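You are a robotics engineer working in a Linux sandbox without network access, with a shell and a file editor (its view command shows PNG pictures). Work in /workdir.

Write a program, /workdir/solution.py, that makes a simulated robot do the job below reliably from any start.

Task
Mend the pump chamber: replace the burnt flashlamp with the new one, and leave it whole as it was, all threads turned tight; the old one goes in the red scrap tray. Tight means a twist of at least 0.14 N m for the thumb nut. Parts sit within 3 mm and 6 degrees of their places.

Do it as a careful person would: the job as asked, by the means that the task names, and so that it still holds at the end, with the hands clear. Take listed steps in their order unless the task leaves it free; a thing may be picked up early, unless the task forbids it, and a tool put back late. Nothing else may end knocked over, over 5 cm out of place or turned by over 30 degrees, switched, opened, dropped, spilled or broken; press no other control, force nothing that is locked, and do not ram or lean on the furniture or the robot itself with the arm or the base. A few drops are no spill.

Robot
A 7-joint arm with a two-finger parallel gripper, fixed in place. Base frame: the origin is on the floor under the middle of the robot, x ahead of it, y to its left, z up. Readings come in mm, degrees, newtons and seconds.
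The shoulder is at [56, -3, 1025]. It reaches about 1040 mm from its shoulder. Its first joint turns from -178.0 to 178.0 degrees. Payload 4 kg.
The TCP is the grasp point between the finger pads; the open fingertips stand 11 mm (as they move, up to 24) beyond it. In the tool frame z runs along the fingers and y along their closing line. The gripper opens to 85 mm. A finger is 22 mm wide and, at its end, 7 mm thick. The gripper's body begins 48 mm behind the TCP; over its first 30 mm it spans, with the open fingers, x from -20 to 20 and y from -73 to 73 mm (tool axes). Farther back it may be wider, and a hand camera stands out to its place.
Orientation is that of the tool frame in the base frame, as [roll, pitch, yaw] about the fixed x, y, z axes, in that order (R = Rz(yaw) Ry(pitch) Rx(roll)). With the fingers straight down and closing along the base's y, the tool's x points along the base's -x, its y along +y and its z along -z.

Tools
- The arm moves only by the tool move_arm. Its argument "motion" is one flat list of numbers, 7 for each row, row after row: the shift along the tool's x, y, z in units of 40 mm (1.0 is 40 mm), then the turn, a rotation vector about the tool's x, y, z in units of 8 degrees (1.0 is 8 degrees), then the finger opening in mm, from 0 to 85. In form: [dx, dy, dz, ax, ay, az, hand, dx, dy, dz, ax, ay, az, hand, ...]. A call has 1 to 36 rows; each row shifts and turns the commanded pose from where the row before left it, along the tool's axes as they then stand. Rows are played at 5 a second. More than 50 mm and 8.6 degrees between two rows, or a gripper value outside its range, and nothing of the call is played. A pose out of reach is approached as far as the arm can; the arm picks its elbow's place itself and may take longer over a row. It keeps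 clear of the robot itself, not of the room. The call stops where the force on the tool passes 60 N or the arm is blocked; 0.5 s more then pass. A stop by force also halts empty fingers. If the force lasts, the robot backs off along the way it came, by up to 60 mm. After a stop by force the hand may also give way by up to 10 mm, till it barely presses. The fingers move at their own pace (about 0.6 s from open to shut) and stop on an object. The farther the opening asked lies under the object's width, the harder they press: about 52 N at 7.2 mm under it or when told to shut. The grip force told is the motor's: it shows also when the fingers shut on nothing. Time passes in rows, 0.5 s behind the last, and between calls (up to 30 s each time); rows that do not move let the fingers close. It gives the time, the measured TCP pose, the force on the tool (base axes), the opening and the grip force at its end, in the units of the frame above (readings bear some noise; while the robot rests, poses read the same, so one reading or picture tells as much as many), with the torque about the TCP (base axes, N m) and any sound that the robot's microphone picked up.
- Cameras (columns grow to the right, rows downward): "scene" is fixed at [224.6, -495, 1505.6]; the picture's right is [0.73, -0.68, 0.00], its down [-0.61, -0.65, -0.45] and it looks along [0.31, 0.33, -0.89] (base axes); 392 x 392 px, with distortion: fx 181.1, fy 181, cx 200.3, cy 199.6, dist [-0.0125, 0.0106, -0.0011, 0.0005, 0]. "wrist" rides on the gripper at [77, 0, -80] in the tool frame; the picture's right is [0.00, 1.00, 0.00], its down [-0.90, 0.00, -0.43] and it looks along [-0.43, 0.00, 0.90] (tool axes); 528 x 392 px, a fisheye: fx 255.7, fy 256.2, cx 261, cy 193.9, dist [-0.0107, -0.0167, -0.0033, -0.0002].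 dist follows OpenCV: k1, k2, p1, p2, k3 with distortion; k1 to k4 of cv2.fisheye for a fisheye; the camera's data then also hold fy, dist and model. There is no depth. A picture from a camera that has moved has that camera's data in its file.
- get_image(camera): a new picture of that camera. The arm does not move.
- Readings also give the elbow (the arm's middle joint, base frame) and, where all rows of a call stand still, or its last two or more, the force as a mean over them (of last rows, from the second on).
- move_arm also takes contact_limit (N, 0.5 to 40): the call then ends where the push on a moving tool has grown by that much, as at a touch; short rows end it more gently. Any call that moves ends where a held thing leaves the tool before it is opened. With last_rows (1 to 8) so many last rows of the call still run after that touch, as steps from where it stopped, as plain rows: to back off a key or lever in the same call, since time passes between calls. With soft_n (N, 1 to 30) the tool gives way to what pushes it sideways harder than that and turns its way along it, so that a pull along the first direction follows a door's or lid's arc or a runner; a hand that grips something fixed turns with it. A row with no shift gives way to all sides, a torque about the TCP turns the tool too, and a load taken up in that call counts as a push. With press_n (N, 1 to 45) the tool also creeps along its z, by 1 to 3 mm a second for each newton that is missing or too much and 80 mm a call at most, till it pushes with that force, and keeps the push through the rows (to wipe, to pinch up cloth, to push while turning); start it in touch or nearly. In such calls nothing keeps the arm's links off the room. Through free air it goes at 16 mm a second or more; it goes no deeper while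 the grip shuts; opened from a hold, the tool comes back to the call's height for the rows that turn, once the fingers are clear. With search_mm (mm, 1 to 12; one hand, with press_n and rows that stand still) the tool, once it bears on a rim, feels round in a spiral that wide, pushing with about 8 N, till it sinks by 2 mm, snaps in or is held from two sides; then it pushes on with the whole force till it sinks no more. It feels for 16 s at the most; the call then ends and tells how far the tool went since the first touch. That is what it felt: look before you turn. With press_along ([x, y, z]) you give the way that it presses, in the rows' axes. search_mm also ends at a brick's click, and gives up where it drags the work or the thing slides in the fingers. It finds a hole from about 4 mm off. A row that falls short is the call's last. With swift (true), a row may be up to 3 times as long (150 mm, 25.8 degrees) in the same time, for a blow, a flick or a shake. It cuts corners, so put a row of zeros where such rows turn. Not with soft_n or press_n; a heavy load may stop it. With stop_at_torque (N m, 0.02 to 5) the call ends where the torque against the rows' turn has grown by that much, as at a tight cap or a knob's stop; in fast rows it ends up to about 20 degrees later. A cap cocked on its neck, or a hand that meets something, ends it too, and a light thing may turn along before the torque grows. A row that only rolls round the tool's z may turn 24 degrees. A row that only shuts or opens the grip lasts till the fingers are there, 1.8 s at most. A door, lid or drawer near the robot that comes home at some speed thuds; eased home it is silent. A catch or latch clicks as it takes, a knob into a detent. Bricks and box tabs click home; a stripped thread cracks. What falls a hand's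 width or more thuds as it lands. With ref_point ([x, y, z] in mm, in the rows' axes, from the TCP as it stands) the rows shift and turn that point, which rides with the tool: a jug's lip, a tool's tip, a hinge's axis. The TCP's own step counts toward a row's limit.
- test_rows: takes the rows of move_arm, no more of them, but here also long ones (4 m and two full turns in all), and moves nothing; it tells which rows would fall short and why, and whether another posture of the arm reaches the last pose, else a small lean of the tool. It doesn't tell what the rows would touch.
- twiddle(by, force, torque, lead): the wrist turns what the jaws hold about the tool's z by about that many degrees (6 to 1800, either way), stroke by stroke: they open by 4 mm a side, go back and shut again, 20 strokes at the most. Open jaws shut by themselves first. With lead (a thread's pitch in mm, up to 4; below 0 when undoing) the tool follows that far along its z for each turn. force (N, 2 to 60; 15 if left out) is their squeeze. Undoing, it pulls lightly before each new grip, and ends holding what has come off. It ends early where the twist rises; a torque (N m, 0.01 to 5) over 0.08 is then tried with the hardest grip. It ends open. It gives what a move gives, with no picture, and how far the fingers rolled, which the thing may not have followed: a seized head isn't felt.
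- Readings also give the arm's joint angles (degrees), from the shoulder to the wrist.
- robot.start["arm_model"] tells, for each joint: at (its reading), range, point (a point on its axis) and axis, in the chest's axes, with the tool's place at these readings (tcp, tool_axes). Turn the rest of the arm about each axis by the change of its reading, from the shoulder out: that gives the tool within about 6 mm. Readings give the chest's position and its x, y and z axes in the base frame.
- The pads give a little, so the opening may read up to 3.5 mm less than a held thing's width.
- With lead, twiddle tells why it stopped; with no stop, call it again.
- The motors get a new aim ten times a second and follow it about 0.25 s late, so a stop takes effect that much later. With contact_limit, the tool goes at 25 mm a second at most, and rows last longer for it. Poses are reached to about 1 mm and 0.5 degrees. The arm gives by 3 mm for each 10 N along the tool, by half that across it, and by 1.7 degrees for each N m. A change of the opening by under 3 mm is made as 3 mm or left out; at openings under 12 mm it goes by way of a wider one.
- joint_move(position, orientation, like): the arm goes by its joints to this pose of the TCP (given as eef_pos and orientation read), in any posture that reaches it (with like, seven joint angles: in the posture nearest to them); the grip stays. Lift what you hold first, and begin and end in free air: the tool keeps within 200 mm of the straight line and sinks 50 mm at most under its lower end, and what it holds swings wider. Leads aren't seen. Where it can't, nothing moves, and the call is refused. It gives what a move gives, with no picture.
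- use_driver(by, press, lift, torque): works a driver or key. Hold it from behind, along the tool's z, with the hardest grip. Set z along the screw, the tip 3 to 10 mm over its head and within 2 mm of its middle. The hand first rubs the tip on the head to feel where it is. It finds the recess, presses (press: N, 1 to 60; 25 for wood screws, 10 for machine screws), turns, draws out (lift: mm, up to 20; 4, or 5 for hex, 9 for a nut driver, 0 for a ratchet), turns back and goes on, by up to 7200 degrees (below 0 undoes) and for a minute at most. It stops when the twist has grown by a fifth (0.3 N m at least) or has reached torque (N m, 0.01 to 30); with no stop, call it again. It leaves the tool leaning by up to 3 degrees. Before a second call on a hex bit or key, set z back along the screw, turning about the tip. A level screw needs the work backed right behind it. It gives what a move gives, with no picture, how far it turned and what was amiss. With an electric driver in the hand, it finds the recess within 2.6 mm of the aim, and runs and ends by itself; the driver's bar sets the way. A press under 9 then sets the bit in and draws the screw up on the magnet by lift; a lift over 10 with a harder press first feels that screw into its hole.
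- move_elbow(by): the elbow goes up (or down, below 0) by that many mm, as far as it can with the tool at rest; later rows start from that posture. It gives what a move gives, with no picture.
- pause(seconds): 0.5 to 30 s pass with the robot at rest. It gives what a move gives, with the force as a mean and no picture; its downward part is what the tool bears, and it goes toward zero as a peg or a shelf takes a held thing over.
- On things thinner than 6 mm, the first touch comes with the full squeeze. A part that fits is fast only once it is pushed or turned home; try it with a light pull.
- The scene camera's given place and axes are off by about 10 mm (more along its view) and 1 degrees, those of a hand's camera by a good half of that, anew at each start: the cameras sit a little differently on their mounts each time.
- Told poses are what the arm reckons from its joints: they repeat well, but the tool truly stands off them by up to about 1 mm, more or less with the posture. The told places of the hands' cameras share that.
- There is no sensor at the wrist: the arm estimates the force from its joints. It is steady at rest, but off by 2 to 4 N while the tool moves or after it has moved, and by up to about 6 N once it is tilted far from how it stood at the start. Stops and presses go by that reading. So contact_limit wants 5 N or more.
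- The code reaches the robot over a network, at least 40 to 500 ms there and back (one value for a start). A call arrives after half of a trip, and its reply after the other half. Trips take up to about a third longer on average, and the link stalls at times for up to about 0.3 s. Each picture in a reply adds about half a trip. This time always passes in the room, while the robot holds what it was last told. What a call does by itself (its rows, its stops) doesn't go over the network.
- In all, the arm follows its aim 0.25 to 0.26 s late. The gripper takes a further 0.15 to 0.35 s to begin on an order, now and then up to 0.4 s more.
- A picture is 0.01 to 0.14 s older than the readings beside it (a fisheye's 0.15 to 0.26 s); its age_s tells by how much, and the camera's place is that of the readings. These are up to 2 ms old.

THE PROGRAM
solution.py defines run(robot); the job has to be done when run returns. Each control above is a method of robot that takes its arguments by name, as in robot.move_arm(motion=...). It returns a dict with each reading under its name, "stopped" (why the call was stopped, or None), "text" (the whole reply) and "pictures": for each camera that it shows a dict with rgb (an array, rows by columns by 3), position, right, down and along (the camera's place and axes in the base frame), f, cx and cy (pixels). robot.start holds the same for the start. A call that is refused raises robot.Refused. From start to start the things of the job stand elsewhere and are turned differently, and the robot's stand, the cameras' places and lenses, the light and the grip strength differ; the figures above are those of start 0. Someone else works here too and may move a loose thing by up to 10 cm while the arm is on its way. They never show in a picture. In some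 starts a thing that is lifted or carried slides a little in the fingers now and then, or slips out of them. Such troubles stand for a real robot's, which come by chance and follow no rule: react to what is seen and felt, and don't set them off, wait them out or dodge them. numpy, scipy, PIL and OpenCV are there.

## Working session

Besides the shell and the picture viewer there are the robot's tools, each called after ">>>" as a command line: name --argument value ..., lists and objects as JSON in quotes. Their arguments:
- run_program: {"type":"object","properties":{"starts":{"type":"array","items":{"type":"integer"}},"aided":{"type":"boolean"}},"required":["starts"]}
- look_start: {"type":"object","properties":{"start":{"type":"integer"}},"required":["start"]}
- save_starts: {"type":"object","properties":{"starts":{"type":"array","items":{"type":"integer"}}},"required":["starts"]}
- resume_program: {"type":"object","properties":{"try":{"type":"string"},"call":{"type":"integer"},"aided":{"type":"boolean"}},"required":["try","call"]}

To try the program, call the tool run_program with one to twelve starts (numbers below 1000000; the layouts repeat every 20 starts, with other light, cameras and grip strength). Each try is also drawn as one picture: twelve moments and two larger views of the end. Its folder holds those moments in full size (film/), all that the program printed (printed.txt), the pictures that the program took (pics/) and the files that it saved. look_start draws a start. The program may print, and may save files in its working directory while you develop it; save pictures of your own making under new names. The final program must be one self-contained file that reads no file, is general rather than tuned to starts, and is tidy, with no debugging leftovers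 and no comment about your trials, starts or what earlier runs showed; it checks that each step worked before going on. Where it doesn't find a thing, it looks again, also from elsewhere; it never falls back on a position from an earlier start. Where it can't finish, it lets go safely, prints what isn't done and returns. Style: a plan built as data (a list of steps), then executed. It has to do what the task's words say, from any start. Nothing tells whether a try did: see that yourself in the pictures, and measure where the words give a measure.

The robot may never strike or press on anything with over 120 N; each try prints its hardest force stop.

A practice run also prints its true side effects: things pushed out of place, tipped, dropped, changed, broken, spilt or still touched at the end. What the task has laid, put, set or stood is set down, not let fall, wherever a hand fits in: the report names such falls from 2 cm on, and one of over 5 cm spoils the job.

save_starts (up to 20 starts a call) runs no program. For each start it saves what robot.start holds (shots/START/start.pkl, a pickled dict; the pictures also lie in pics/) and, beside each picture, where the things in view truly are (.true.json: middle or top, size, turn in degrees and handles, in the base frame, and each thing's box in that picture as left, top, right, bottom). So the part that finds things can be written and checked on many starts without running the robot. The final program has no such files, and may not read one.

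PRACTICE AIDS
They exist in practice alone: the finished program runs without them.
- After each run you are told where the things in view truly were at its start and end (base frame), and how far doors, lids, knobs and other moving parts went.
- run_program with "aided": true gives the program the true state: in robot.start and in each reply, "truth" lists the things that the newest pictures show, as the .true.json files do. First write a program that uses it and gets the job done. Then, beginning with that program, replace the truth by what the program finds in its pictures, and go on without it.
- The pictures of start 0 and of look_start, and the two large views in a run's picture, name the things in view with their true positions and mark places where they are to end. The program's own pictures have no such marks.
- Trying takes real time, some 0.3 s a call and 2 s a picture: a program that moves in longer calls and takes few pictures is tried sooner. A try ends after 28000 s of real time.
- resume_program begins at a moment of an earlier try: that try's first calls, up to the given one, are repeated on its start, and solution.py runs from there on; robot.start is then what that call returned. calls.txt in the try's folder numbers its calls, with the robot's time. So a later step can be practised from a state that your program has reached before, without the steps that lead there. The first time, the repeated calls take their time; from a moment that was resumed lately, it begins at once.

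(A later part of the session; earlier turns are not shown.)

```bash
cd /workdir && sed -n 420,850p dev/job.py
```

```text
@functools.lru_cache
def walled_points(kind, axis):
    """A point for each 2 square mm of a part's middle plane that has a wall to be gripped on either side."""
    half, across = np.array(kind.size) / 2, np.eye(3)[axis]
    points = lattice([(-extent, extent) for extent in (half - 1) * (1 - across)], 1.4).reshape(-1, 3)
    walls = np.array([points + side * (half - 2) * across for side in (1, -1)])
    walled = np.any([solid.holds(walls) for solid in kind.fallen or kind.solids], 0)
    if kind.hollow:
        walled &= ~kind.hollow.holds(walls)
    return points[walled.all(0)]


def gives_hold(kind, tool, axis):
    """How many square mm of a part's walls the pads have in a tool pose; none if the hand itself would hit it."""
    size = np.array(kind.size)
    hand = hand_points(size[axis] + 16)
    if (np.abs(tool.place(hand[hand[:, 2] <= -14])) < size / 2).all(1).any():
        return 0
    x, _, z = tool.local(walled_points(kind, axis)).T
    return 2 * np.sum((np.abs(x) < 10) & (z > -13) & (z < fingertip(size[axis]) - 2))


@functools.lru_cache
def square_grasps(kind):
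    """The ways to hold a part squarely across two of its faces, with the fingertips at its middle."""
    size, grasps = np.array(kind.size), []
    holds = (0, size[0] / 2 - 20, 20 - size[0] / 2) if size[0] > 60 else (0,)
    for axis, side, angle, hold in itertools.product(np.flatnonzero(size < 60), (1, -1), range(0, 360, 15), holds):
        across, width = side * np.eye(3)[axis], size[axis]
        toward = turn(angle * across) @ np.roll(across, 1)
        middle = np.array([hold, 0, kind.waist]) * (across == 0)
        tool = Pose(middle - fingertip(width) * toward, np.column_stack([np.cross(across, toward), across, toward]))
        area = gives_hold(kind, tool, axis)
        if area >= 30:
            grasps.append(Grasp(tool, width, width + 16, width - 12, depth=46, risk=40 / area, slack=15))
    return grasps


def best_slide(part, room, blocks, chamber, cell=4, cells=30):
    """The tool pose on top of a part and the shifts that slide it well away from all else, if that gains room."""
    shifts = lattice([(-cell * cells, cell * cells)] * 2 + [(0, 0)], cell)[:, :, 0] @ chamber.R.T
    places, start = Pose(part.pose.p + shifts, part.pose.R), (cells, cells)
    gap = least_gap([body_block(part.kind, places)], blocks)
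    outward = (chamber.local(places.p)[..., :2] - np.max(BENCH, 1) + 25).max(-1)
    passable = (gap > min(gap[start], 2) - 1) & (outward < max(outward[start], 0) + 1)
    height = body_block(part.kind, part.pose).high - part.pose.p[2] + fingertip(0)
    best, most = None, 4
    for roll in (90, 180, 270, 0, 45, 135, 225, 315):
        tool = Pose(places.p + height * UP, hand_axes(chamber.yaw + roll))
        crowding = np.where(passable & comes_easily(tool), room.crowding(tool, 0), np.inf)
        toll = np.where(crowding < Room.BLOCKED, 0.3 + crowding / 10 + 0.3 * (gap < 3), np.inf)
        cost = np.where(shifts.any(-1), np.inf, toll)
        for _ in range(cells):
            cost = np.minimum(cost, ndimage.minimum_filter(cost, 3) + toll)
        gain = np.minimum(gap, 36) - gap[start] - cost - np.linalg.norm(shifts, axis=-1) / 50
        if gain.max() > most:
            way = [np.unravel_index(gain.argmax(), gain.shape)]
            while way[0] != start:
                around = itertools.product(*[(i, max(i - 1, 0), min(i + 1, 2 * cells)) for i in way[0]])
                way.insert(0, min(around, key=cost.__getitem__))
            best, most = (Pose(tool.p[start], tool.R), np.diff([shifts[at] for at in way], axis=0)), gain.max()
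    return best


def best_roll(part, room, blocks):
    """The tool pose on top of a lamp and the shifts that roll it away from what it lies by, if that gains room."""
    level, height = Pose(part.pose.p, yawed(part.pose.yaw)), 5 + fingertip(0)

    def gap(aside, length):
        return least_gap([Block(level @ Pose([0, aside, 0]), length, 12, -5, 6)], blocks)

    best, most = None, 1
    for side, roll, along, behind in itertools.product((1, -1), (90, 270), (0, 30, -30), np.arange(3, 20, 0.5)):
        rolled = behind - 0.5       # the fingertips go twice as far, so that their rear edge catches up with its top
        first, soon, last = [level @ Pose([along, side * (11 - behind + shift), height], hand_axes(roll))
                             for shift in (0, 3, 2 * rolled)]
        if least_gap([Block(first, 22, 14, -fingertip(0))], blocks) > 1.2 and comes_easily(first):
            crowding = max(room.crowding(soon, 0), room.crowding(last, 0))
            gain = min(gap(side * rolled, 60), 40) - gap(0, 60) - crowding ** 2 / 4 - abs(along) / 60
            if gain > most and gap(side * rolled, 154) > min(gap(0, 154), 1) - 1:
                best, most = (first, [(last.p - first.p) / 8] * 8), gain
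    return best


class Righting:
    """The cheapest series of grasps and places on the bench by which a part comes to stand upright and free."""

    def __init__(self, part, room, blocks, chamber):
        kind, grasps = part.kind, square_grasps(part.kind)
        self.part, self.room, self.ways = part, room, []    # each way to lie, with all the spots that are free for it
        spots = lattice([np.add(span, (25, -25)) for span in BENCH] + [(0, 0)], 17)[::2].reshape(-1, 3)
        spots = chamber.place(spots)
        for yaw, quarter in itertools.product((0, 30, 60), QUARTER_TURNS):
            lying = kind.laid_flat(Pose(chamber.p, yawed(chamber.yaw + yaw) @ quarter), room.floor)
            way = Pose(np.c_[spots[:, :2], np.full(len(spots), lying.p[2])], lying.R)
            body = chamber.local(way.p[:, None] + body_points(kind) @ way.R.T)[..., :2]
            on_bench = (np.abs(body - np.mean(BENCH, 1)) < np.ptp(BENCH, axis=1) / 2 + 5).all((1, 2))
            free = on_bench & (least_gap([body_block(kind, way)], blocks) > 14)
            self.ways += [Pose(way.p[free], way.R)] * int(free.any())
        self.places = [Pose(position, way.R) for way in self.ways for position in way.p]
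        efforts = np.array([self.efforts(grasp) for grasp in grasps])
        from_above = [grasp.pose.R[2, 2] < -0.99 and abs(grasp.pose.R[1, 1]) > 0.99 and abs(grasp.pose.p[0]) < 1
                      for grasp in grasps]
        self.to_go = np.where([place.tilt < 1 for place in self.places], efforts[from_above].min(0), np.inf)
        for _ in range(4):
            self.after_grasp = (efforts + self.to_go).min(1)
            self.to_go = np.minimum(self.to_go, (efforts + self.after_grasp[:, None]).min(0))

    def effort(self, grasp, pose):
        """How hard a grasp is to take or give up with the part in a pose (or in each of many places)."""
        tool = Pose(pose.p + pose.R @ grasp.pose.p, pose.R @ grasp.pose.R)
        camera_rise, slant, downward = tool.R[2] * [1, 1, -1]
        lever = np.linalg.norm((pose.R @ grasp.pose.place([0, 0, fingertip(grasp.width)]))[:2])
        if downward < -0.01 or camera_rise < -0.6 or abs(slant) > 0.72 or lever > 32:
            return np.full(tool.p.shape[:-1], np.inf)
        effort = 2 - downward + 2 * abs(slant) + lever / 60 + grasp.risk + self.room.crowding(tool, grasp.opening)
        return np.where(comes_easily(tool), effort, np.inf)

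    def efforts(self, grasp):
        return np.concatenate([self.effort(grasp, way) for way in self.ways])

    def first_grasp(self):
        """The grasp to begin with; the fingers open less wide if room is short."""
        part = self.part
        cost, grasp = min(((self.effort(grasp, part.pose) + part.doubt(grasp, part.pose) + after, grasp)
                           for wide, after in zip(square_grasps(part.kind), self.after_grasp)
                           for grasp in (wide, replace(wide, opening=wide.width + 8, risk=wide.risk + 0.8))),
                          key=lambda option: option[0])
        if np.isinf(cost):
            raise Trouble(f"the {part.name} lies where the hand cannot take it")
        return grasp

    def place_for(self, grasp):
        """Where and how to set down the part that is held by a grasp."""
        cost = self.efforts(grasp) + self.to_go
        cost += [np.linalg.norm(place.p - self.part.pose.p) / 500 for place in self.places]
        if np.isinf(cost.min()):
            raise Trouble(f"there is no room to turn the {self.part.name} over")
        return self.places[cost.argmin()]


# ------------------------------------------------------------------------------------------------------- the job


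class Job:
    def __init__(self, robot):
        self.arm = Arm(robot)
        self.parts = {name: Part(name, kind) for name, (kind, _) in PARTS.items()}
        self.chamber = self.tray = self.bench = None
        self.held = self.grasp = None       # the part in the fingers, and how it was taken
        self.in_hand = None                 # its pose in the tool's axes
        self.bad_spots = []
        self.lookouts = itertools.cycle(LOOKOUTS)
        self.rng = np.random.default_rng(0)

    # Getting about

    def raised_clear(self, way, points, relief):
        """The poses of a move, raised so that some points that ride with the tool pass over a relief."""
        straight = np.array([pose.p[2] for pose in way])
        needed = straight - [relief.headroom(pose.place(points)) for pose in way] + TRAVEL_GAP
        kept = [0, -1] if self.held else slice(None)
        needed[kept] = np.maximum(needed, straight)[kept]
        rows_apart = np.abs(np.subtract.outer(range(len(way)), range(len(way))))
        heights = (needed - 25 * np.maximum(rows_apart - 1, 0)).max(1)
        return [within_reach(pose.raised(rise)) for pose, rise in zip(way, heights - straight)]

    def way_to(self, goal):
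        """The poses of a move over all that stands between. A load goes the lowest way, so that it cannot fall far."""
        if not self.held:
            return self.raised_clear(self.arm.line_to(goal, 35), np.vstack([hand_points(85), hand_points(20)]),
                                     self.relief(15, None, TRAVEL_HEIGHT - TRAVEL_GAP))
        load, relief = self.in_hand.place(body_points(self.held.kind)), self.relief(15, self.held, self.held.kind.carry)
        ends = self.chamber.local([self.arm.tool.p, goal.p])
        detours = [()] + [self.chamber.place(ends * [1, 0, 1] + [0, lane, 0]) for lane in LANES]
        ways = [self.raised_clear(self.arm.line_to(goal, 15, via), np.vstack([hand_points(self.grasp.opening), load]),
                                  relief) for via in detours]
        return min(ways, key=lambda way: sum(1600 + (pose.place(load)[:, 2].min() - self.bench) ** 2 for pose in way))

    def unwind(self):
        """Lifts the hand high and takes it to a plain posture, for when a joint has come near its end."""
        roll, *_ = roll_and_lean(self.arm.tool, 0)
        high = within_reach(Pose([*self.arm.tool.p[:2], self.bench + 280], hand_axes(roll)))
        self.arm.follow(self.arm.line_to(high, 20))
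        if self.arm.tool.p[2] > self.bench + 200:
            self.arm.swing_to((SHOULDER + yawed(bearing(high.p)) @ [480, 0, high.p[2] - SHOULDER[2]]).tolist())

    def cross_to(self, goal):
        """Brings the tool over a pose, as low as the way there allows."""
        for tries in range(4):
            if tries == 2 or self.arm.twisted and not self.held:
                self.unwind()
            way = self.way_to(goal)
            if not self.arm.is_at(way[0]):
                self.arm.follow(self.arm.line_to(way[0], 15 if self.held else 35))
            if self.arm.is_at(way[0]):
                self.arm.follow([self.arm.tool] + way[1:])
                if self.arm.is_at(way[-1]):
                    return
        raise Trouble("a place is out of reach")

    def travel(self, goal, opening=None):
        """Takes the empty hand up, across and down to a pose; the fingers are set before the way down."""
        tool = self.arm.tool
        if np.linalg.norm((goal.p - tool.p)[:2]) > 15 or np.linalg.norm(tool.step_to(goal)[3:]) > 10:
            self.cross_to(goal)
        if opening is not None and opening != self.arm.opening:
            self.arm.set_fingers(opening)
        if not self.arm.is_at(goal):
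            self.arm.go(goal)

    def tool_for(self, pose, height=0):
        """The tool pose that puts the held part so far over a pose."""
        return (pose @ self.in_hand.inverse()).raised(height)

    # Looking

    def look_from(self, tool):
        """Takes a picture from a tool pose, or from as much higher as there is room."""
        room = self.relief(25, self.held).headroom(within_reach(tool).place(hand_points(85)))
        tool = within_reach(tool.raised(max(20 - room, 0)))
        if self.held:
            self.cross_to(tool)
        else:
            self.travel(tool, 85)
        return self.arm.look()

    def view_from_above(self, place, height):
        distance = np.clip(np.hypot(*(place - SHOULDER)[:2]) - 60, 250, None)
        position = SHOULDER * [1, 1, 0] + yawed(bearing(place)) @ [distance, 0, self.bench + height]
        return self.look_from(Pose(position, hand_axes(180 + bearing(place), SURVEY_LEAN)))

    def survey(self, centre, radius):
        """Yields pictures of the bench round a place, each from another side."""
        for side in ((0.4, 0, 0), (-0.4, 0, 0), (0, 0.5, 0), (0, -0.5, 0), (-0.9, 0, 0), (0.9, 0, 0)):
            yield self.view_from_above(centre + radius * self.chamber.R @ side, 130 + 0.4 * radius)

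    def views_round(self, place):
        """Close pictures of a place from four sides."""
        rolls = [bearing(place) + roll for roll in (45, 135, 225, 315)]
        position = np.array([*place[:2], max(self.bench + 136, place[2] + 80)])
        return [self.look_from(Pose(position - 35 * yawed(roll)[:, 0], hand_axes(roll))) for roll in rolls]

    def settled(self, part, pose):
        """A seen pose, made exact if the part lies about flat on the bench, in the tray, in its seat or at its home."""
        level = self.level_under(pose)
        for place in (part.seat, part.home):
            if place and np.linalg.norm(place.p - pose.p) < 12:
                level = place.p[2] - part.kind.size[2] / 2
        flat = part.kind.laid_flat(pose, level)
        return flat if pose.is_near(flat, 3.5, 6) else pose

    def over_tray(self, points):
        return (np.abs(self.tray.local(points)[..., :2]) < np.array(TRAY.size[:2]) / 2).all()

    def level_under(self, pose):
        return self.bench + TRAY_FLOOR * self.over_tray(pose.p)

    def gone_from(self, shot, part):
        """How much of a part's top a shot should show, yet shows in another colour."""
        points = part.pose.place(0.8 * body_points(part.kind, 5))
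        top = points[points[:, 2] > part.pose.p[2]]
        rays = top[:, None] + np.linspace(0.02, 0.6, 40)[:, None] * (shot.camera.p - top)[:, None]
        in_view = shot.shows(top) & (self.relief(0, part).headroom(rays) > 0)
        return np.mean(in_view & (part.kind.colour(shot.sample(shot.project(top)[None]))[0] < 0.3))

    def take_stock(self, shots, part):
        """Follows the parts that were set aside near one, as they may have been moved. Tells whether any is lost."""
        for other in self.parts.values():
            near = np.linalg.norm(other.pose.p - part.pose.p) < 120 + other.kind.size[0] / 2
            if near and not (other is part or other.kind in LAMPS or other.in_chamber):
                pose, share = fit(shots, other.solids, other.pose, other.kind.level_sigma(other.pose, 5, 5))
                if share > SEEN:
                    other.pose = self.settled(other, pose)
                elif share < 0.3 and np.mean([self.gone_from(shot, other) for shot in shots]) > 0.17:
                    other.lost = True
        return any(other.lost for other in self.parts.values())

    def find_level(self, kind, centre, radius, levels, strayed_from=()):
        """Seeks a lamp or the tray round centre from more and more sides. One that has strayed may lie aslant."""
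        length, width, height = kind.size
        sigma, shots = kind.sigma(8, 8, 8, 6, 6, 8) if strayed_from else kind.sigma(8, 8, 0.5, 0, 0, 8), []
        for shot in self.survey(centre, radius):
            shots = shots[-1:] + [shot]
            if len(shots) > 1:
                guesses = seek(shots, (length, width, height / 5), kind.colour, centre, radius, levels)
                fits = [fit(shots, kind.solids, guess, sigma) for guess in (*guesses, *strayed_from)]
                poses = [pose for pose, share in fits if share > 0.5]
                if poses:
                    return max(poses, key=lambda pose: evidence(shots, kind.solids, pose))
        return None

    def guesses(self, part, shots, centre, radius):
        """Rough poses round centre at which the shots show a part's colour where no other part accounts for it."""
        kind, span = part.kind, radius + np.linalg.norm(part.kind.size) / 2
        grid = lattice([centre[0] + [-span, span], centre[1] + [-span, span],
                        (self.bench, self.bench + max(130, kind.size[0] + 15))],
                       np.clip(span / 35, 2, min(kind.size) / 4.5))
        filled = carve(shots, kind.colour, grid)
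        for other in self.parts.values():
            if other is not part and other.kind not in LAMPS:
                filled[(np.abs(other.pose.local(grid)) < np.array(other.kind.size) / 2 + 3).all(-1)] = 0
        return tumble(grid, filled, kind.fallen or kind.solids, self.rng)

    def identify(self, part, shots, place):
        """The pose, any way up, in which close shots show a part near a place; None if they show it in none."""
        kind, solids, size = part.kind, part.kind.fallen or part.kind.solids, np.array(part.kind.size)
        corners, tried, found = np.vstack([solid.points for solid in solids]), [], []

        def weigh(guess):
            if not any(kind.alike(guess, other) for other in tried):
                tried.append(guess)
                pose, share = fit(shots, solids, guess, kind.sigma(4, 4, 4, 10, 10, 10))
                sunk = pose.place(corners)[:, 2].min() < self.bench - 2.5
                found.append((evidence(shots, solids, pose) * (0.3 if sunk else 0.9), share, pose))
                flat = kind.laid_flat(pose, self.level_under(pose))
                pose, share = fit(shots, solids, flat, kind.level_sigma(flat, 4, 8), (6, 3, 1.5))
                found.append((evidence(shots, solids, pose), share, pose))

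        for guess in [part.pose] + self.guesses(part, shots, place, 20):
            if len(tried) < 9:
                weigh(guess)
        best = max(found, key=lambda entry: entry[0])[2]
        for quarter in QUARTER_TURNS:
            if np.abs(np.abs(quarter) @ size - size).max() < 15:
                weigh(Pose(best.p, best.R @ quarter))
        score, share, pose = max(found, key=lambda entry: entry[0])
        others = [other for other in self.parts.values() if other is not part and other.kind is kind]
        mistaken = any(np.linalg.norm(pose.p - other.pose.p) < 12 for other in others)
        return pose if share > SEEN and score > 50 and not mistaken else None

    def find_loose(self, part):
        """Seeks a part that may have fallen over, first where it was and then all over the bench."""
        centre = part.pose.p
        near = self.views_round(centre)
        self.take_stock(near, part)
        for radius in (100, 300):
            shots, places = near if radius < 200 else list(itertools.islice(self.survey(centre, radius), 4)), []
            for guess in self.guesses(part, shots, centre, radius):
                if len(places) < 3 and all(np.linalg.norm(guess.p - p) > 15 + max(part.kind.size) / 2 for p in places):
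                    places.append(guess.p)
                    close = near if np.linalg.norm((guess.p - centre)[:2]) < 30 else self.views_round(guess.p)
                    pose = self.identify(part, close, guess.p)
                    if pose:
                        return pose
        return None

    def search(self, part):
        """Finds a part anew that is not where or as it was."""
        kind = part.kind
        if kind in LAMPS:
            heights = np.arange(self.bench + kind.size[2] / 2, part.seat.p[2] + kind.entry + 8, 10)
            pose = (self.find_level(kind, part.pose.p, 140, heights, [part.pose])
                    or self.find_level(kind, part.pose.p, 300, heights, [part.pose]))
        else:
            pose = self.find_loose(part)
        if not pose:
            raise Trouble(f"the {part.name} is nowhere to be seen")
        if kind.round_about == 2:
            across = pose.local(pose.p + (np.cross(UP, pose.R[:, 2]) if 10 < pose.tilt < 170 else part.seat.R[:, 1]))
            pose = pose.nudged([0, 0, 0, 0, 0, np.degrees(np.arctan2(-across[0], across[1]))])
        elif pose.R[:, 0] @ part.pose.R[:, 0] < 0:
            pose = pose.nudged([0, 0, 0, 0, 0, 180])
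        part.pose, part.lost = self.settled(part, pose), False

    def confirm(self, part, reaches=(8, 4, 2, 1.5)):
        """Takes a picture, tells whether the part is about where it is thought to be, and refines that place.

        Less of it has to show if it was doubted before and then found again.
        """
        pose, share = fit([self.arm.look()], part.solids, part.pose, part.kind.level_sigma(part.pose, 4, 3), reaches)
        there = share > SEEN - 0.06 * len(part.misses[:3]) and np.linalg.norm(pose.p - part.pose.p) < 10
        if there:
            part.pose = pose
        return there

    def check_load(self):
        """Makes sure that the part is still held, and follows it if it has slid in the fingers."""
        if self.arm.width < self.grasp.squeeze + 2:
            raise Dropped("it is no longer in the fingers")
        kind, expected, shots = self.held.kind, self.arm.tool @ self.in_hand, [self.arm.look()]

        def seen(lower, *slack):
            sigma = kind.sigma(*(np.reshape(slack, (2, 3)) @ np.abs(self.in_hand.R).round(1)).ravel())
            return fit(shots, self.held.solids, expected.raised(-lower), sigma, (12, 6, 3, 1.5))

        slack = (1.5, 0.1, 0.4, 0, 0.3, 0) if kind in LAMPS else (1 if self.grasp.plain else 3, 0.1, 3, 0, 3, 0)
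        pose, share = seen(0, *slack)
        slid = share > SEEN and not expected.is_near(pose, 1.2, 2)
        if share <= SEEN and kind not in LAMPS:
            pose, share = max((seen(lower, 4, 0.3, 4, 0, 5, 0) for lower in (6, 12, 18)), key=lambda found: found[1])
            slid = share > 0.55 and not expected.is_near(pose, 6, 8)
        if slid:
            self.in_hand = self.arm.tool.inverse() @ pose

    def is_seated(self, part, slack=2.0):
        """Looks whether a part lies in its seat, a lamp from both ends; if it seems not to, from further along too."""
        kind, lamp, shots = part.kind, part.kind in LAMPS, []
        sigma = kind.sigma(1, 1, 2, 0, 1, 1) if lamp else kind.sigma(0.7, 1, 3, 2, 2, 1)
        ends = np.outer([1, -1], [kind.size[0] / 2 * lamp, 0, 0])
        for along, roll in [(0, 0)] + [(0, 180)] * lamp + [(45, 0)]:
            self.travel(within_reach(part.seat @ Pose([along, 0, kind.grip + 50], hand_axes(roll))))
            shots.append(self.arm.look())
            pose, share = fit(shots, kind.solids, part.seat, sigma)
            off = part.seat.local(pose.place(ends)) - ends
            in_place = max(off.max(), (off * [-1, -1, -0.5]).max()) < slack
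            if len(shots) > lamp and share > 0.35 and in_place and pose.tilt < 3:
                part.pose = part.seat
                return True
        return False

    # Room

    def obstacles(self, without=None):
        groups = (self.chamber, FIXTURES), (self.tray, TRAY_WALLS), (self.parts["new lamp"].home, LAMP_REST)
        blocks = [Block(pose @ Pose([x, y, 0]), length, width, BENCH_LEVEL, top)
                  for pose, group in groups if pose for x, y, length, width, top in group]
        return blocks + [body_block(part.kind, part.pose) for part in self.parts.values() if part is not without]

    def relief(self, margin, without=None, floor=0):
        return Relief(self.obstacles(without), margin, self.chamber.p, self.bench + floor)

    def room(self, part):
        return Room(self.obstacles(part), self.chamber.p, self.bench)

    def off_limits(self):
        """Where nothing is to be set down."""
        lamps = [lamp_block(part.pose) for part in self.parts.values() if part.kind in LAMPS]
        return self.bad_spots + lamps + [body_block(TRAY, self.tray), Block(self.parts["new lamp"].home, 172, 52, -30)]

    def righting(self, part):
```

```bash
cd /workdir && sed -n 850,1281p dev/job.py
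```

```text
    def righting(self, part):
        return Righting(part, self.room(part), self.obstacles(part) + self.off_limits(), self.chamber)

    def free_spot(self, part):
        """The nearest place on the bench where a part and the hand round it are well clear of everything, if any."""
        kind, lamp, cover = part.kind, self.parts["new lamp"], self.parts["cover"]
        length, width, height = kind.size
        (x0, x1), (y0, y1) = STORE
        x, y = (v.ravel() for v in np.meshgrid(np.arange(x0 + length / 2, x1 - length / 2, 3.0),
                                               np.arange(y1 - width / 2, y0 + width / 2, -3.0)))
        spots = Pose(self.chamber.place(np.c_[x, y, np.full(len(x), BENCH_LEVEL + height / 2)]), self.chamber.R)
        standing = self.obstacles(part)
        wanted = self.off_limits() + hand_blocks(NEW_LAMP, lamp.pose) + hand_blocks(OLD_LAMP, self.tray)
        room = self.free_spot(cover) if kind is NUT and cover.in_chamber else None
        if room:
            wanted += [body_block(COVER, room), sight_block(COVER, room)] + hand_blocks(COVER, room)
        gap = np.minimum(least_gap(hand_blocks(kind, spots) + [sight_block(kind, spots)], standing),
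                         least_gap([body_block(kind, spots)], standing + wanted) - 5)
        stretch = overreach(Pose(spots.p + [0, 0, kind.grip + 50], DOWN))
        if kind is COVER:
            cost = np.hypot(0.3 * x, y1 - y)
        else:
            along = -170 if kind is NUT else self.chamber.local(part.seat.p)[0]
            cost = np.hypot(0.8 * (x - along), y) + 2 * np.maximum(np.maximum(x - x1, y - y1) + 45, 0)
        cost += 10 * np.maximum(12 - gap, 0) + np.maximum(stretch + 80, 0) + 1e5 * ((gap < 2) | (stretch > 0))
        return Pose(spots.p[cost.argmin()], spots.R) if cost.min() < 1e5 else None

    # Picking up

    def ways_round(self, kind, pose):
        """A lamp's pose turned, the least first, so that the hand over it is within reach and the range of its roll."""
        if not 20 < (pose.yaw - bearing(pose.p)) % 360 <= 200:
            pose = pose.nudged([0, 0, 0, 0, 0, 180])
        leaned = [pose.nudged([0, 0, 0, lean, 0, 0]) for lean in sorted(range(-30, 31, 2), key=abs)]
        return [way for way in leaned if overreach((way @ kind.plain_grasp().pose).raised(45)) < 0] or [pose]

    def choose_grasp(self, part):
        """The plain grasp if the part stands upright with room for the hand, else the first of those that right it."""
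        kind, room = part.kind, self.room(part)

        def cost(pose, grasp):
            return room.crowding(pose @ grasp.pose, grasp.opening) + grasp.risk + part.doubt(grasp, pose)

        if kind in LAMPS:
            ways = self.ways_round(kind, part.pose)
            grasps = [replace(kind.plain_grasp(along=along), opening=opening)
                      for along in (0, 18, -18, 36, -36) for opening in (kind.opening, 19)]
            part.pose, grasp = (ways[0], grasps[0]) if part.in_chamber else min(
                itertools.product(ways, grasps), key=lambda option: cost(*option) + option[0].tilt / 15)
            return grasp
        if part.in_chamber:
            return kind.plain_grasp()
        handy = part.pose.tilt < 4 and overreach((part.pose @ kind.plain_grasp().pose).raised(45)) < 0
        for angle in (0, 45, -45, 90, 135, 180) if kind is NUT else (0, 180):
            in_range = 15 < (part.pose.yaw + angle - bearing(part.pose.p)) % 360 < 345
            if handy and in_range and cost(part.pose, kind.plain_grasp(angle)) < Room.BLOCKED:
                if kind is NUT:
                    part.pose, angle = part.pose.nudged([0, 0, 0, 0, 0, angle]), 0
                return kind.plain_grasp(angle)
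        return self.righting(part).first_grasp()

    def clear_round(self, lamp):
        """Moves the nearest part that was set aside away from a lamp. Tells whether there was one."""
        for other in sorted(self.parts.values(), key=lambda other: np.linalg.norm(other.pose.p - lamp.pose.p)):
            in_the_way = body_block(other.kind, other.pose).gap(lamp_block(lamp.pose)) < 0
            if in_the_way and not (other.kind in LAMPS or other.in_chamber) and self.free_spot(other):
                self.take_off(other)
                return True
        return False

    def make_room(self, part):
        """Slides or rolls a part free under the shut fingertips. Tells whether there was more room to be had."""
        if body_block(part.kind, part.pose).low > self.level_under(part.pose) + 3:
            return False
        around = self.room(part), self.obstacles(part)
        slide = best_roll(part, *around) if part.kind in LAMPS else best_slide(part, *around, self.chamber)
        if not slide:
            return part.kind in LAMPS and self.clear_round(part)
        tool, shifts = slide
        self.travel(tool.raised(25), 0)
        self.arm.line_up(tool.raised(25))
        part.lost = True
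        if self.arm.sink(self.arm.tool.p[2] - fingertip(0) - self.bench - 4, 6):
            self.arm.drag(shifts, 8)
        self.arm.go(Pose([*self.arm.tool.p[:2], tool.p[2] + 25], tool.R), step=10)
        return True

    def approach(self, part, grasp):
        """Brings the open fingers round a part, looking at it on the way. Tells whether it is between them."""
        def backed_off(distance):
            return part.pose @ grasp.pose @ Pose([0, 0, -distance])

        def there():
            return self.confirm(part) or part.in_chamber and not (part.handled or part.misses)

        if not there():
            return False
        if not self.arm.go(backed_off(grasp.depth), step=5, contact_limit=9) and there():
            self.arm.go(backed_off(0), step=5, contact_limit=9)
            self.confirm(part, (5, 2, 1.5))
            if np.linalg.norm(self.arm.tool.p - backed_off(0).p) < 3:
                return True
        self.arm.go(self.arm.tool @ Pose([0, 0, -grasp.depth]), step=10)
        return False

    def turn_nut(self, part, **arguments):
        """One spell of strokes on a nut on its stud. Gives why they stopped and how far the fingers rolled."""
        stopped = self.arm.call("twiddle", **arguments)
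        rolled = re.search(r"fingers rolled: -?([\d.]+)", self.arm.reply["text"])
        if "nothing" in stopped:
            part.lost = True
            raise Trouble(f"the fingers have lost the {part.name}")
        if "no room" in stopped:
            self.arm.set_fingers(part.kind.opening)
            self.arm.go(Pose([*part.seat.p[:2], self.arm.tool.p[2]], part.seat.R @ DOWN))
        return stopped, float(rolled.group(1)) if rolled else 0.0

    def unscrew(self, part):
        force = 30
        for _ in range(8):
            stopped, _ = self.turn_nut(part, by=-1800, force=force, lead=-THREAD_PITCH)
            if "come off" in stopped:
                self.arm.opening = part.kind.squeeze
                return
            if stopped:
                force = 60
        raise Trouble(f"the {part.name} does not come off")

    def pick_up(self, part, grasp):
        """Shuts the fingers on the part that is between them, frees it and lifts it a little."""
        kind, in_chamber = part.kind, part.in_chamber
        if not part.handled and part.home:
            part.home = kind.laid_flat(part.pose, part.pose.p[2] - kind.size[2] / 2)
        elif not part.handled and kind not in LAMPS and np.linalg.norm(part.pose.p - part.seat.p) < 3:
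            part.seat.p[:2] = part.pose.p[:2]       # the seat as the camera sees it from the gripping pose
        part.handled = True
        if kind is NUT and in_chamber:
            self.unscrew(part)
            in_hand, sigma = grasp.pose.inverse(), (1, 0.5, 3, 0, 0, 0)
        else:
            self.arm.set_fingers(grasp.squeeze)
            in_hand = (self.arm.tool.inverse() @ part.pose).squared_to(np.array([0.0, 1.0, 0.0]))
            in_hand.p[1], sigma = 0, (1.5, 1, 0.2, 0, 0, 0.1)
        if not max(grasp.width - 4, grasp.squeeze + 2) < self.arm.width < grasp.width + 2.5:
            part.lost, part.misses = True, (*part.misses, self.arm.tool)
            self.arm.set_fingers(grasp.opening)
            self.arm.go(self.arm.tool @ Pose([0, 0, -grasp.depth]), step=10)
            raise Trouble(f"the fingers did not close on the {part.name}")
        if grasp.plain:
            tool = self.arm.tool
            pose, share = fit([self.arm.look()], kind.solids, tool @ in_hand, kind.sigma(*sigma), (6, 3, 2, 1.5))
            in_hand = tool.inverse() @ pose if share > SEEN else in_hand
        self.held, self.grasp, self.in_hand, part.misses = part, grasp, in_hand, ()
        self.arm.go(self.arm.tool.raised(10 + in_chamber * kind.entry), step=6)

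    def reach_for(self, part, look_round):
        """One try at taking a part, or else at getting it to where the hand has room round it."""
        for other in self.parts.values():
            if other.lost:
                self.search(other)
        grasp = self.choose_grasp(part)
        aim = part.pose @ grasp.pose
        cramped = self.room(part).crowding(aim, grasp.opening) > Room.CRAMPED or part.pose.tilt < 4 and not grasp.plain
        if cramped and self.make_room(part):
            return
        self.travel(within_reach(aim @ Pose([0, 0, -grasp.depth - 35])), grasp.opening)
        if look_round and self.take_stock([self.arm.look()], part):
            return
        if self.approach(part, grasp):
            self.pick_up(part, grasp)
        else:
            part.lost, part.misses = True, (*part.misses, aim)

    def fetch(self, part):
        """Takes a part in the plain grasp, wherever it is and however it lies, unless it is so held already."""
        for tries in range(12):
            if self.held is part and self.grasp.plain:
                return
            if self.held:
                self.set_aside()
            self.reach_for(part, look_round=tries == 0)
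        raise Trouble(f"the fingers do not get round the {part.name}")

    # Setting down

    def lower_onto(self, pose):
        """Lowers the held part until it bears. Gives how far over the pose that is."""
        height = self.arm.tool.p[2] - self.tool_for(pose).p[2]
        if not self.arm.sink(height + 10, 6 if self.grasp.plain and self.held.kind is not COVER else 8):
            self.check_load()
            raise Trouble(f"nothing bears the {self.held.name} there")
        return self.arm.tool.p[2] - self.tool_for(pose).p[2]

    def let_go(self, opening=None):
        """Opens the fingers and draws them back off the part."""
        self.held.pose, self.held = self.arm.tool @ self.in_hand, None
        self.arm.set_fingers(opening or self.grasp.opening)
        self.arm.go(self.arm.tool @ Pose([0, 0, -self.grasp.depth - 4]), step=10)

    def set_down(self, pose, opening=None):
        """Sets the held part down on a level place, unless something is in the way there."""
        part, slack = self.held, self.grasp.slack
        self.cross_to(self.tool_for(pose))
        self.check_load()
        if self.arm.go(self.tool_for(pose, slack + 1), step=5, contact_limit=8) or self.lower_onto(pose) > slack:
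            self.bad_spots.append(body_block(part.kind, pose))
            self.grasp = replace(self.grasp, slack=19)      # or else it hangs lower in the fingers than it seems
            self.arm.go(self.arm.tool.raised(12), step=6)
            raise Trouble(f"something is in the way of the {part.name}")
        if part.kind in LAMPS and pose.tilt > 3:
            self.arm.go(self.arm.tool.raised(2))
        self.let_go(opening)
        part.pose = Pose([*part.pose.p[:2], pose.p[2]], part.pose.squared_to(UP).R)

    def set_aside(self):
        """Sets the held part down out of the way; one that had fallen over, a step nearer to standing upright."""
        part = self.held
        if not self.grasp.plain:
            self.set_down(self.righting(part).place_for(replace(self.grasp, pose=self.in_hand.inverse())))
            part.lost = part.pose.p[2] < self.bench + 35    # seen afresh, unless it is too tall to look at from above
            return
        place = self.ways_round(part.kind, part.home)[0] if part.home else self.free_spot(part)
        if not place:
            raise Trouble(f"there is no room for the {part.name}")
        self.set_down(place)
        if not self.confirm(part):
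            self.search(part)

    def insert(self, seat):
        """Lowers the held part into a seat; where it bears too early, lifts it and tries a little to the side.

        It gives up on a part that has slid far in the fingers.
        """
        part, kind = self.held, self.held.kind
        self.cross_to(self.tool_for(seat, kind.entry + 10))
        for nudge in NUDGES:
            self.check_load()
            if not self.in_hand.is_near(self.grasp.pose.inverse(), 8, 7):
                break
            aim = seat @ Pose(nudge)
            if not self.arm.go(self.tool_for(aim, kind.gate + 3), step=3, contact_limit=7):
                self.arm.line_up(self.tool_for(aim, kind.gate + 3))
                if self.lower_onto(aim) < kind.seated:
                    return
            height = self.arm.tool.p[2] - self.tool_for(seat).p[2]
            self.arm.go(self.arm.tool.raised(max(6, kind.gate + 5 - height)), step=5)
        self.arm.go(self.tool_for(seat, kind.entry + 15), step=6)
        raise Trouble(f"the {part.name} does not go into its seat")

    def press_home(self, part, snaps):
        """Presses on a clip with the shut fingertips until it is heard to snap."""
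        over = part.seat @ Pose([0, 0, part.kind.size[2] / 2 + fingertip(0) + 4], DOWN)
        self.arm.set_fingers(0)
        self.arm.go(over, step=5)
        for force in (20, 30, 40, 45):
            self.arm.play([np.zeros(6)] * 10, press_n=force)
            if self.arm.snaps > snaps:
                break
        self.arm.go(over.raised(15), step=5)
        if self.arm.snaps == snaps:
            raise Trouble(f"the {part.name} does not snap in")

    def screw_down(self, part):
        """Turns the held nut until it has stood the torque twice and goes no further, or else three times."""
        part.pose, self.held, stands = part.seat, None, 0
        for _ in range(10):
            stopped, rolled = self.turn_nut(part, by=1800, force=30, lead=THREAD_PITCH, torque=NUT_TORQUE)
            stands += "torque" in stopped or "too hard" in stopped
            if stands > 2 or stands > 1 and rolled < 30:
                break
        self.arm.set_fingers(part.kind.opening)
        self.arm.go(self.arm.tool.raised(35), step=10)
        if stands < 2:
            part.lost = True
            raise Trouble(f"the {part.name} does not come tight")

    # The steps

    def spot_chamber(self):
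        """A first, rough pose of the chamber, by the label on its cover, once two views agree on it."""
        seen = []
        for x, y in itertools.islice(self.lookouts, len(LOOKOUTS)):
            self.arm.swing_to([x, y, 1185])
            shots = [self.arm.look()]
            guesses = seek(shots, (85, 28, 24), YELLOW.mask, shots[0].camera.p, 300, range(880, 1020, 12))[:3]
            fits = [fit(shots, COVER.solids, guess, [10, 10, 20, 0, 0, 8], (10, 5, 3, 1.5)) for guess in guesses]
            poses = [pose for pose, share in fits if share > 0.35]
            for pose, other in itertools.product(poses, seen):
                if np.linalg.norm(pose.p - other.p) < 35:
                    return Pose((pose.p + other.p) / 2, pose.R @ yawed(180 * (pose.local(SHOULDER)[1] < 0))), shots
            seen += poses
        raise Trouble("the chamber is nowhere to be seen")

    def measure_chamber(self, _):
        """Finds the chamber, and from views all round it both its pose and the camera's seat on its mount."""
        self.arm.mount[:] = 0
        (chamber, shots), sigma = self.spot_chamber(), [10, 10, 10, 0, 0, 3]
        for position, roll, lean in CALIBRATION_VIEWS + WORKING_VIEWS:
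            self.arm.go(within_reach(chamber @ Pose(position, hand_axes(roll, lean))))
            shots.append(self.arm.look())
            chamber, share = fit(shots, SHUT_CHAMBER, chamber, sigma, (30, 20, 10, 6, 3, 1.5), calibrate=True)
            if share < np.interp(len(shots), [2, 8], [0.35, 0.6]):
                raise Trouble("the views of the chamber do not agree")
        chamber, _ = fit(shots[1:], SHUT_CHAMBER, chamber, sigma, (3, 2, 1.5), calibrate=True)
        self.chamber, _ = fit(shots[-len(WORKING_VIEWS):], SHUT_CHAMBER, chamber, [1, 1, 0, 0, 0, 0.3], (2, 1.5))
        self.bench = self.chamber.p[2] + BENCH_LEVEL
        for name, (_, seat) in PARTS.items():
            self.parts[name].pose = self.parts[name].seat = self.chamber @ Pose(seat)

    def find_on_bench(self, kind, levels, name):
        for centre in ((-190, 70, 0), (190, 70, 0), (-190, -200, 0)):
            pose = self.find_level(kind, self.chamber.place(centre), 300, levels)
            if pose:
                return pose
        raise Trouble(f"the {name} is nowhere to be seen")

    def find_tray(self, _=None):
        self.tray = self.find_on_bench(TRAY, [self.bench + TRAY.size[2] / 2], "scrap tray")

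    def find_new_lamp(self, part):
        part.pose = part.home = self.find_on_bench(NEW_LAMP, [self.bench + REST_HEIGHT + 6], part.name)

    def take_off(self, part):
        self.fetch(part)
        self.set_aside()

    def scrap(self, part):
        """Lays a lamp in the tray, wherever that stands by now."""
        self.fetch(part)
        for _ in range(3):
            bed = self.ways_round(part.kind, part.kind.laid_flat(self.tray, self.bench + TRAY_FLOOR))[0]
            self.cross_to(self.tool_for(bed, 35))
            pose, share = fit([self.arm.look()], TRAY.solids, self.tray, [5, 5, 0.5, 0, 0, 3], (12, 6, 3, 1.5))
            if share > 0.3 and np.linalg.norm(pose.p - self.tray.p) < 10:
                break
            self.find_tray()
        self.set_down(bed, opening=19)
        if not self.in_tray(part, self.confirm(part, (12, 6, 3, 1.5))):
            raise Trouble(f"the {part.name} is not in the tray")

    def in_tray(self, part, just_seen=False):
        if not just_seen:
            self.find_tray()
            self.search(part)
        ends = part.pose.place([[-77, 0, 0], [77, 0, 0]])
        return self.over_tray(ends) and ends[:, 2].max() < self.bench + TRAY.size[2]

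    def put_on(self, part):
        """Seats a part and makes it fast. After a failed try it is set aside and gripped afresh."""
        if self.held:
            self.set_aside()
        self.fetch(part)
        snaps = self.arm.snaps
        self.insert(part.seat.raised(THREAD_LENGTH * (part.kind is NUT)))
        if part.kind is NUT:
            self.screw_down(part)
        else:
            self.let_go()
        if part.kind is CLIP and self.is_seated(part, slack=3.5):
            self.press_home(part, snaps)
        elif not self.is_seated(part):
            part.lost = True
            raise Trouble(f"the {part.name} does not lie in its seat")

    def check_scrap(self, part):
        if self.held or not self.in_tray(part):
            self.scrap(part)

    def withdraw(self, _=None):
        self.view_from_above(self.chamber.place([0, 150, 0]), 250)

    # Carrying out a plan

    def attempt(self, action, part):
        """Does one step, afresh after trouble. Gives the last trouble if it never worked."""
        for _ in range(6):
            try:
                return action(self, part)
            except Trouble as trouble:
                last = trouble
                if isinstance(trouble, Dropped) and self.held:
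                    self.held.pose, self.held.lost = self.arm.tool @ self.in_hand, True
                    self.held = None
        return last

    def put_down_here(self, _):
        if self.held:
            self.arm.sink(self.arm.tool.p[2] - self.bench, 8)
            self.let_go()

    def give_up(self):
        """Sets down what is held and gets the hand clear."""
        if self.held:
            self.attempt(lambda job, _: job.held and job.set_aside(), None)
        if self.held:
            self.attempt(Job.put_down_here, None)
        if self.bench:
            self.attempt(Job.withdraw, None)


PLAN = [
    ("measure the chamber", Job.measure_chamber, None),
    ("find the scrap tray", Job.find_tray, None),
    ("find the {}", Job.find_new_lamp, "new lamp"),
    ("unscrew the {}", Job.take_off, "right nut"),
    ("unscrew the {}", Job.take_off, "left nut"),
    ("lift off the {}", Job.take_off, "cover"),
    ("lift off the {}", Job.take_off, "hood"),
    ("pull off the {}", Job.take_off, "left clip"),
    ("pull off the {}", Job.take_off, "right clip"),
    ("lay the {} in the scrap tray", Job.scrap, "burnt lamp"),
    ("lay the {} in the chamber", Job.put_on, "new lamp"),
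    ("snap on the {}", Job.put_on, "right clip"),
    ("snap on the {}", Job.put_on, "left clip"),
    ("put on the {}", Job.put_on, "hood"),
    ("put on the {}", Job.put_on, "cover"),
    ("screw the {} tight", Job.put_on, "left nut"),
    ("screw the {} tight", Job.put_on, "right nut"),
    ("see that the {} is still in the tray", Job.check_scrap, "burnt lamp"),
    ("take the hand away", Job.withdraw, None),
]


def run(robot):
    job = Job(robot)
    for index, (_, action, name) in enumerate(PLAN):
        trouble = job.attempt(action, job.parts.get(name))
        if trouble:
            job.give_up()
            print(f"Stopped, as {trouble}. Not done:", "; ".join(words.format(n) for words, _, n in PLAN[index:]))
            return
    print("The flashlamp is replaced, the chamber is whole and the burnt lamp lies in the scrap tray.")
```

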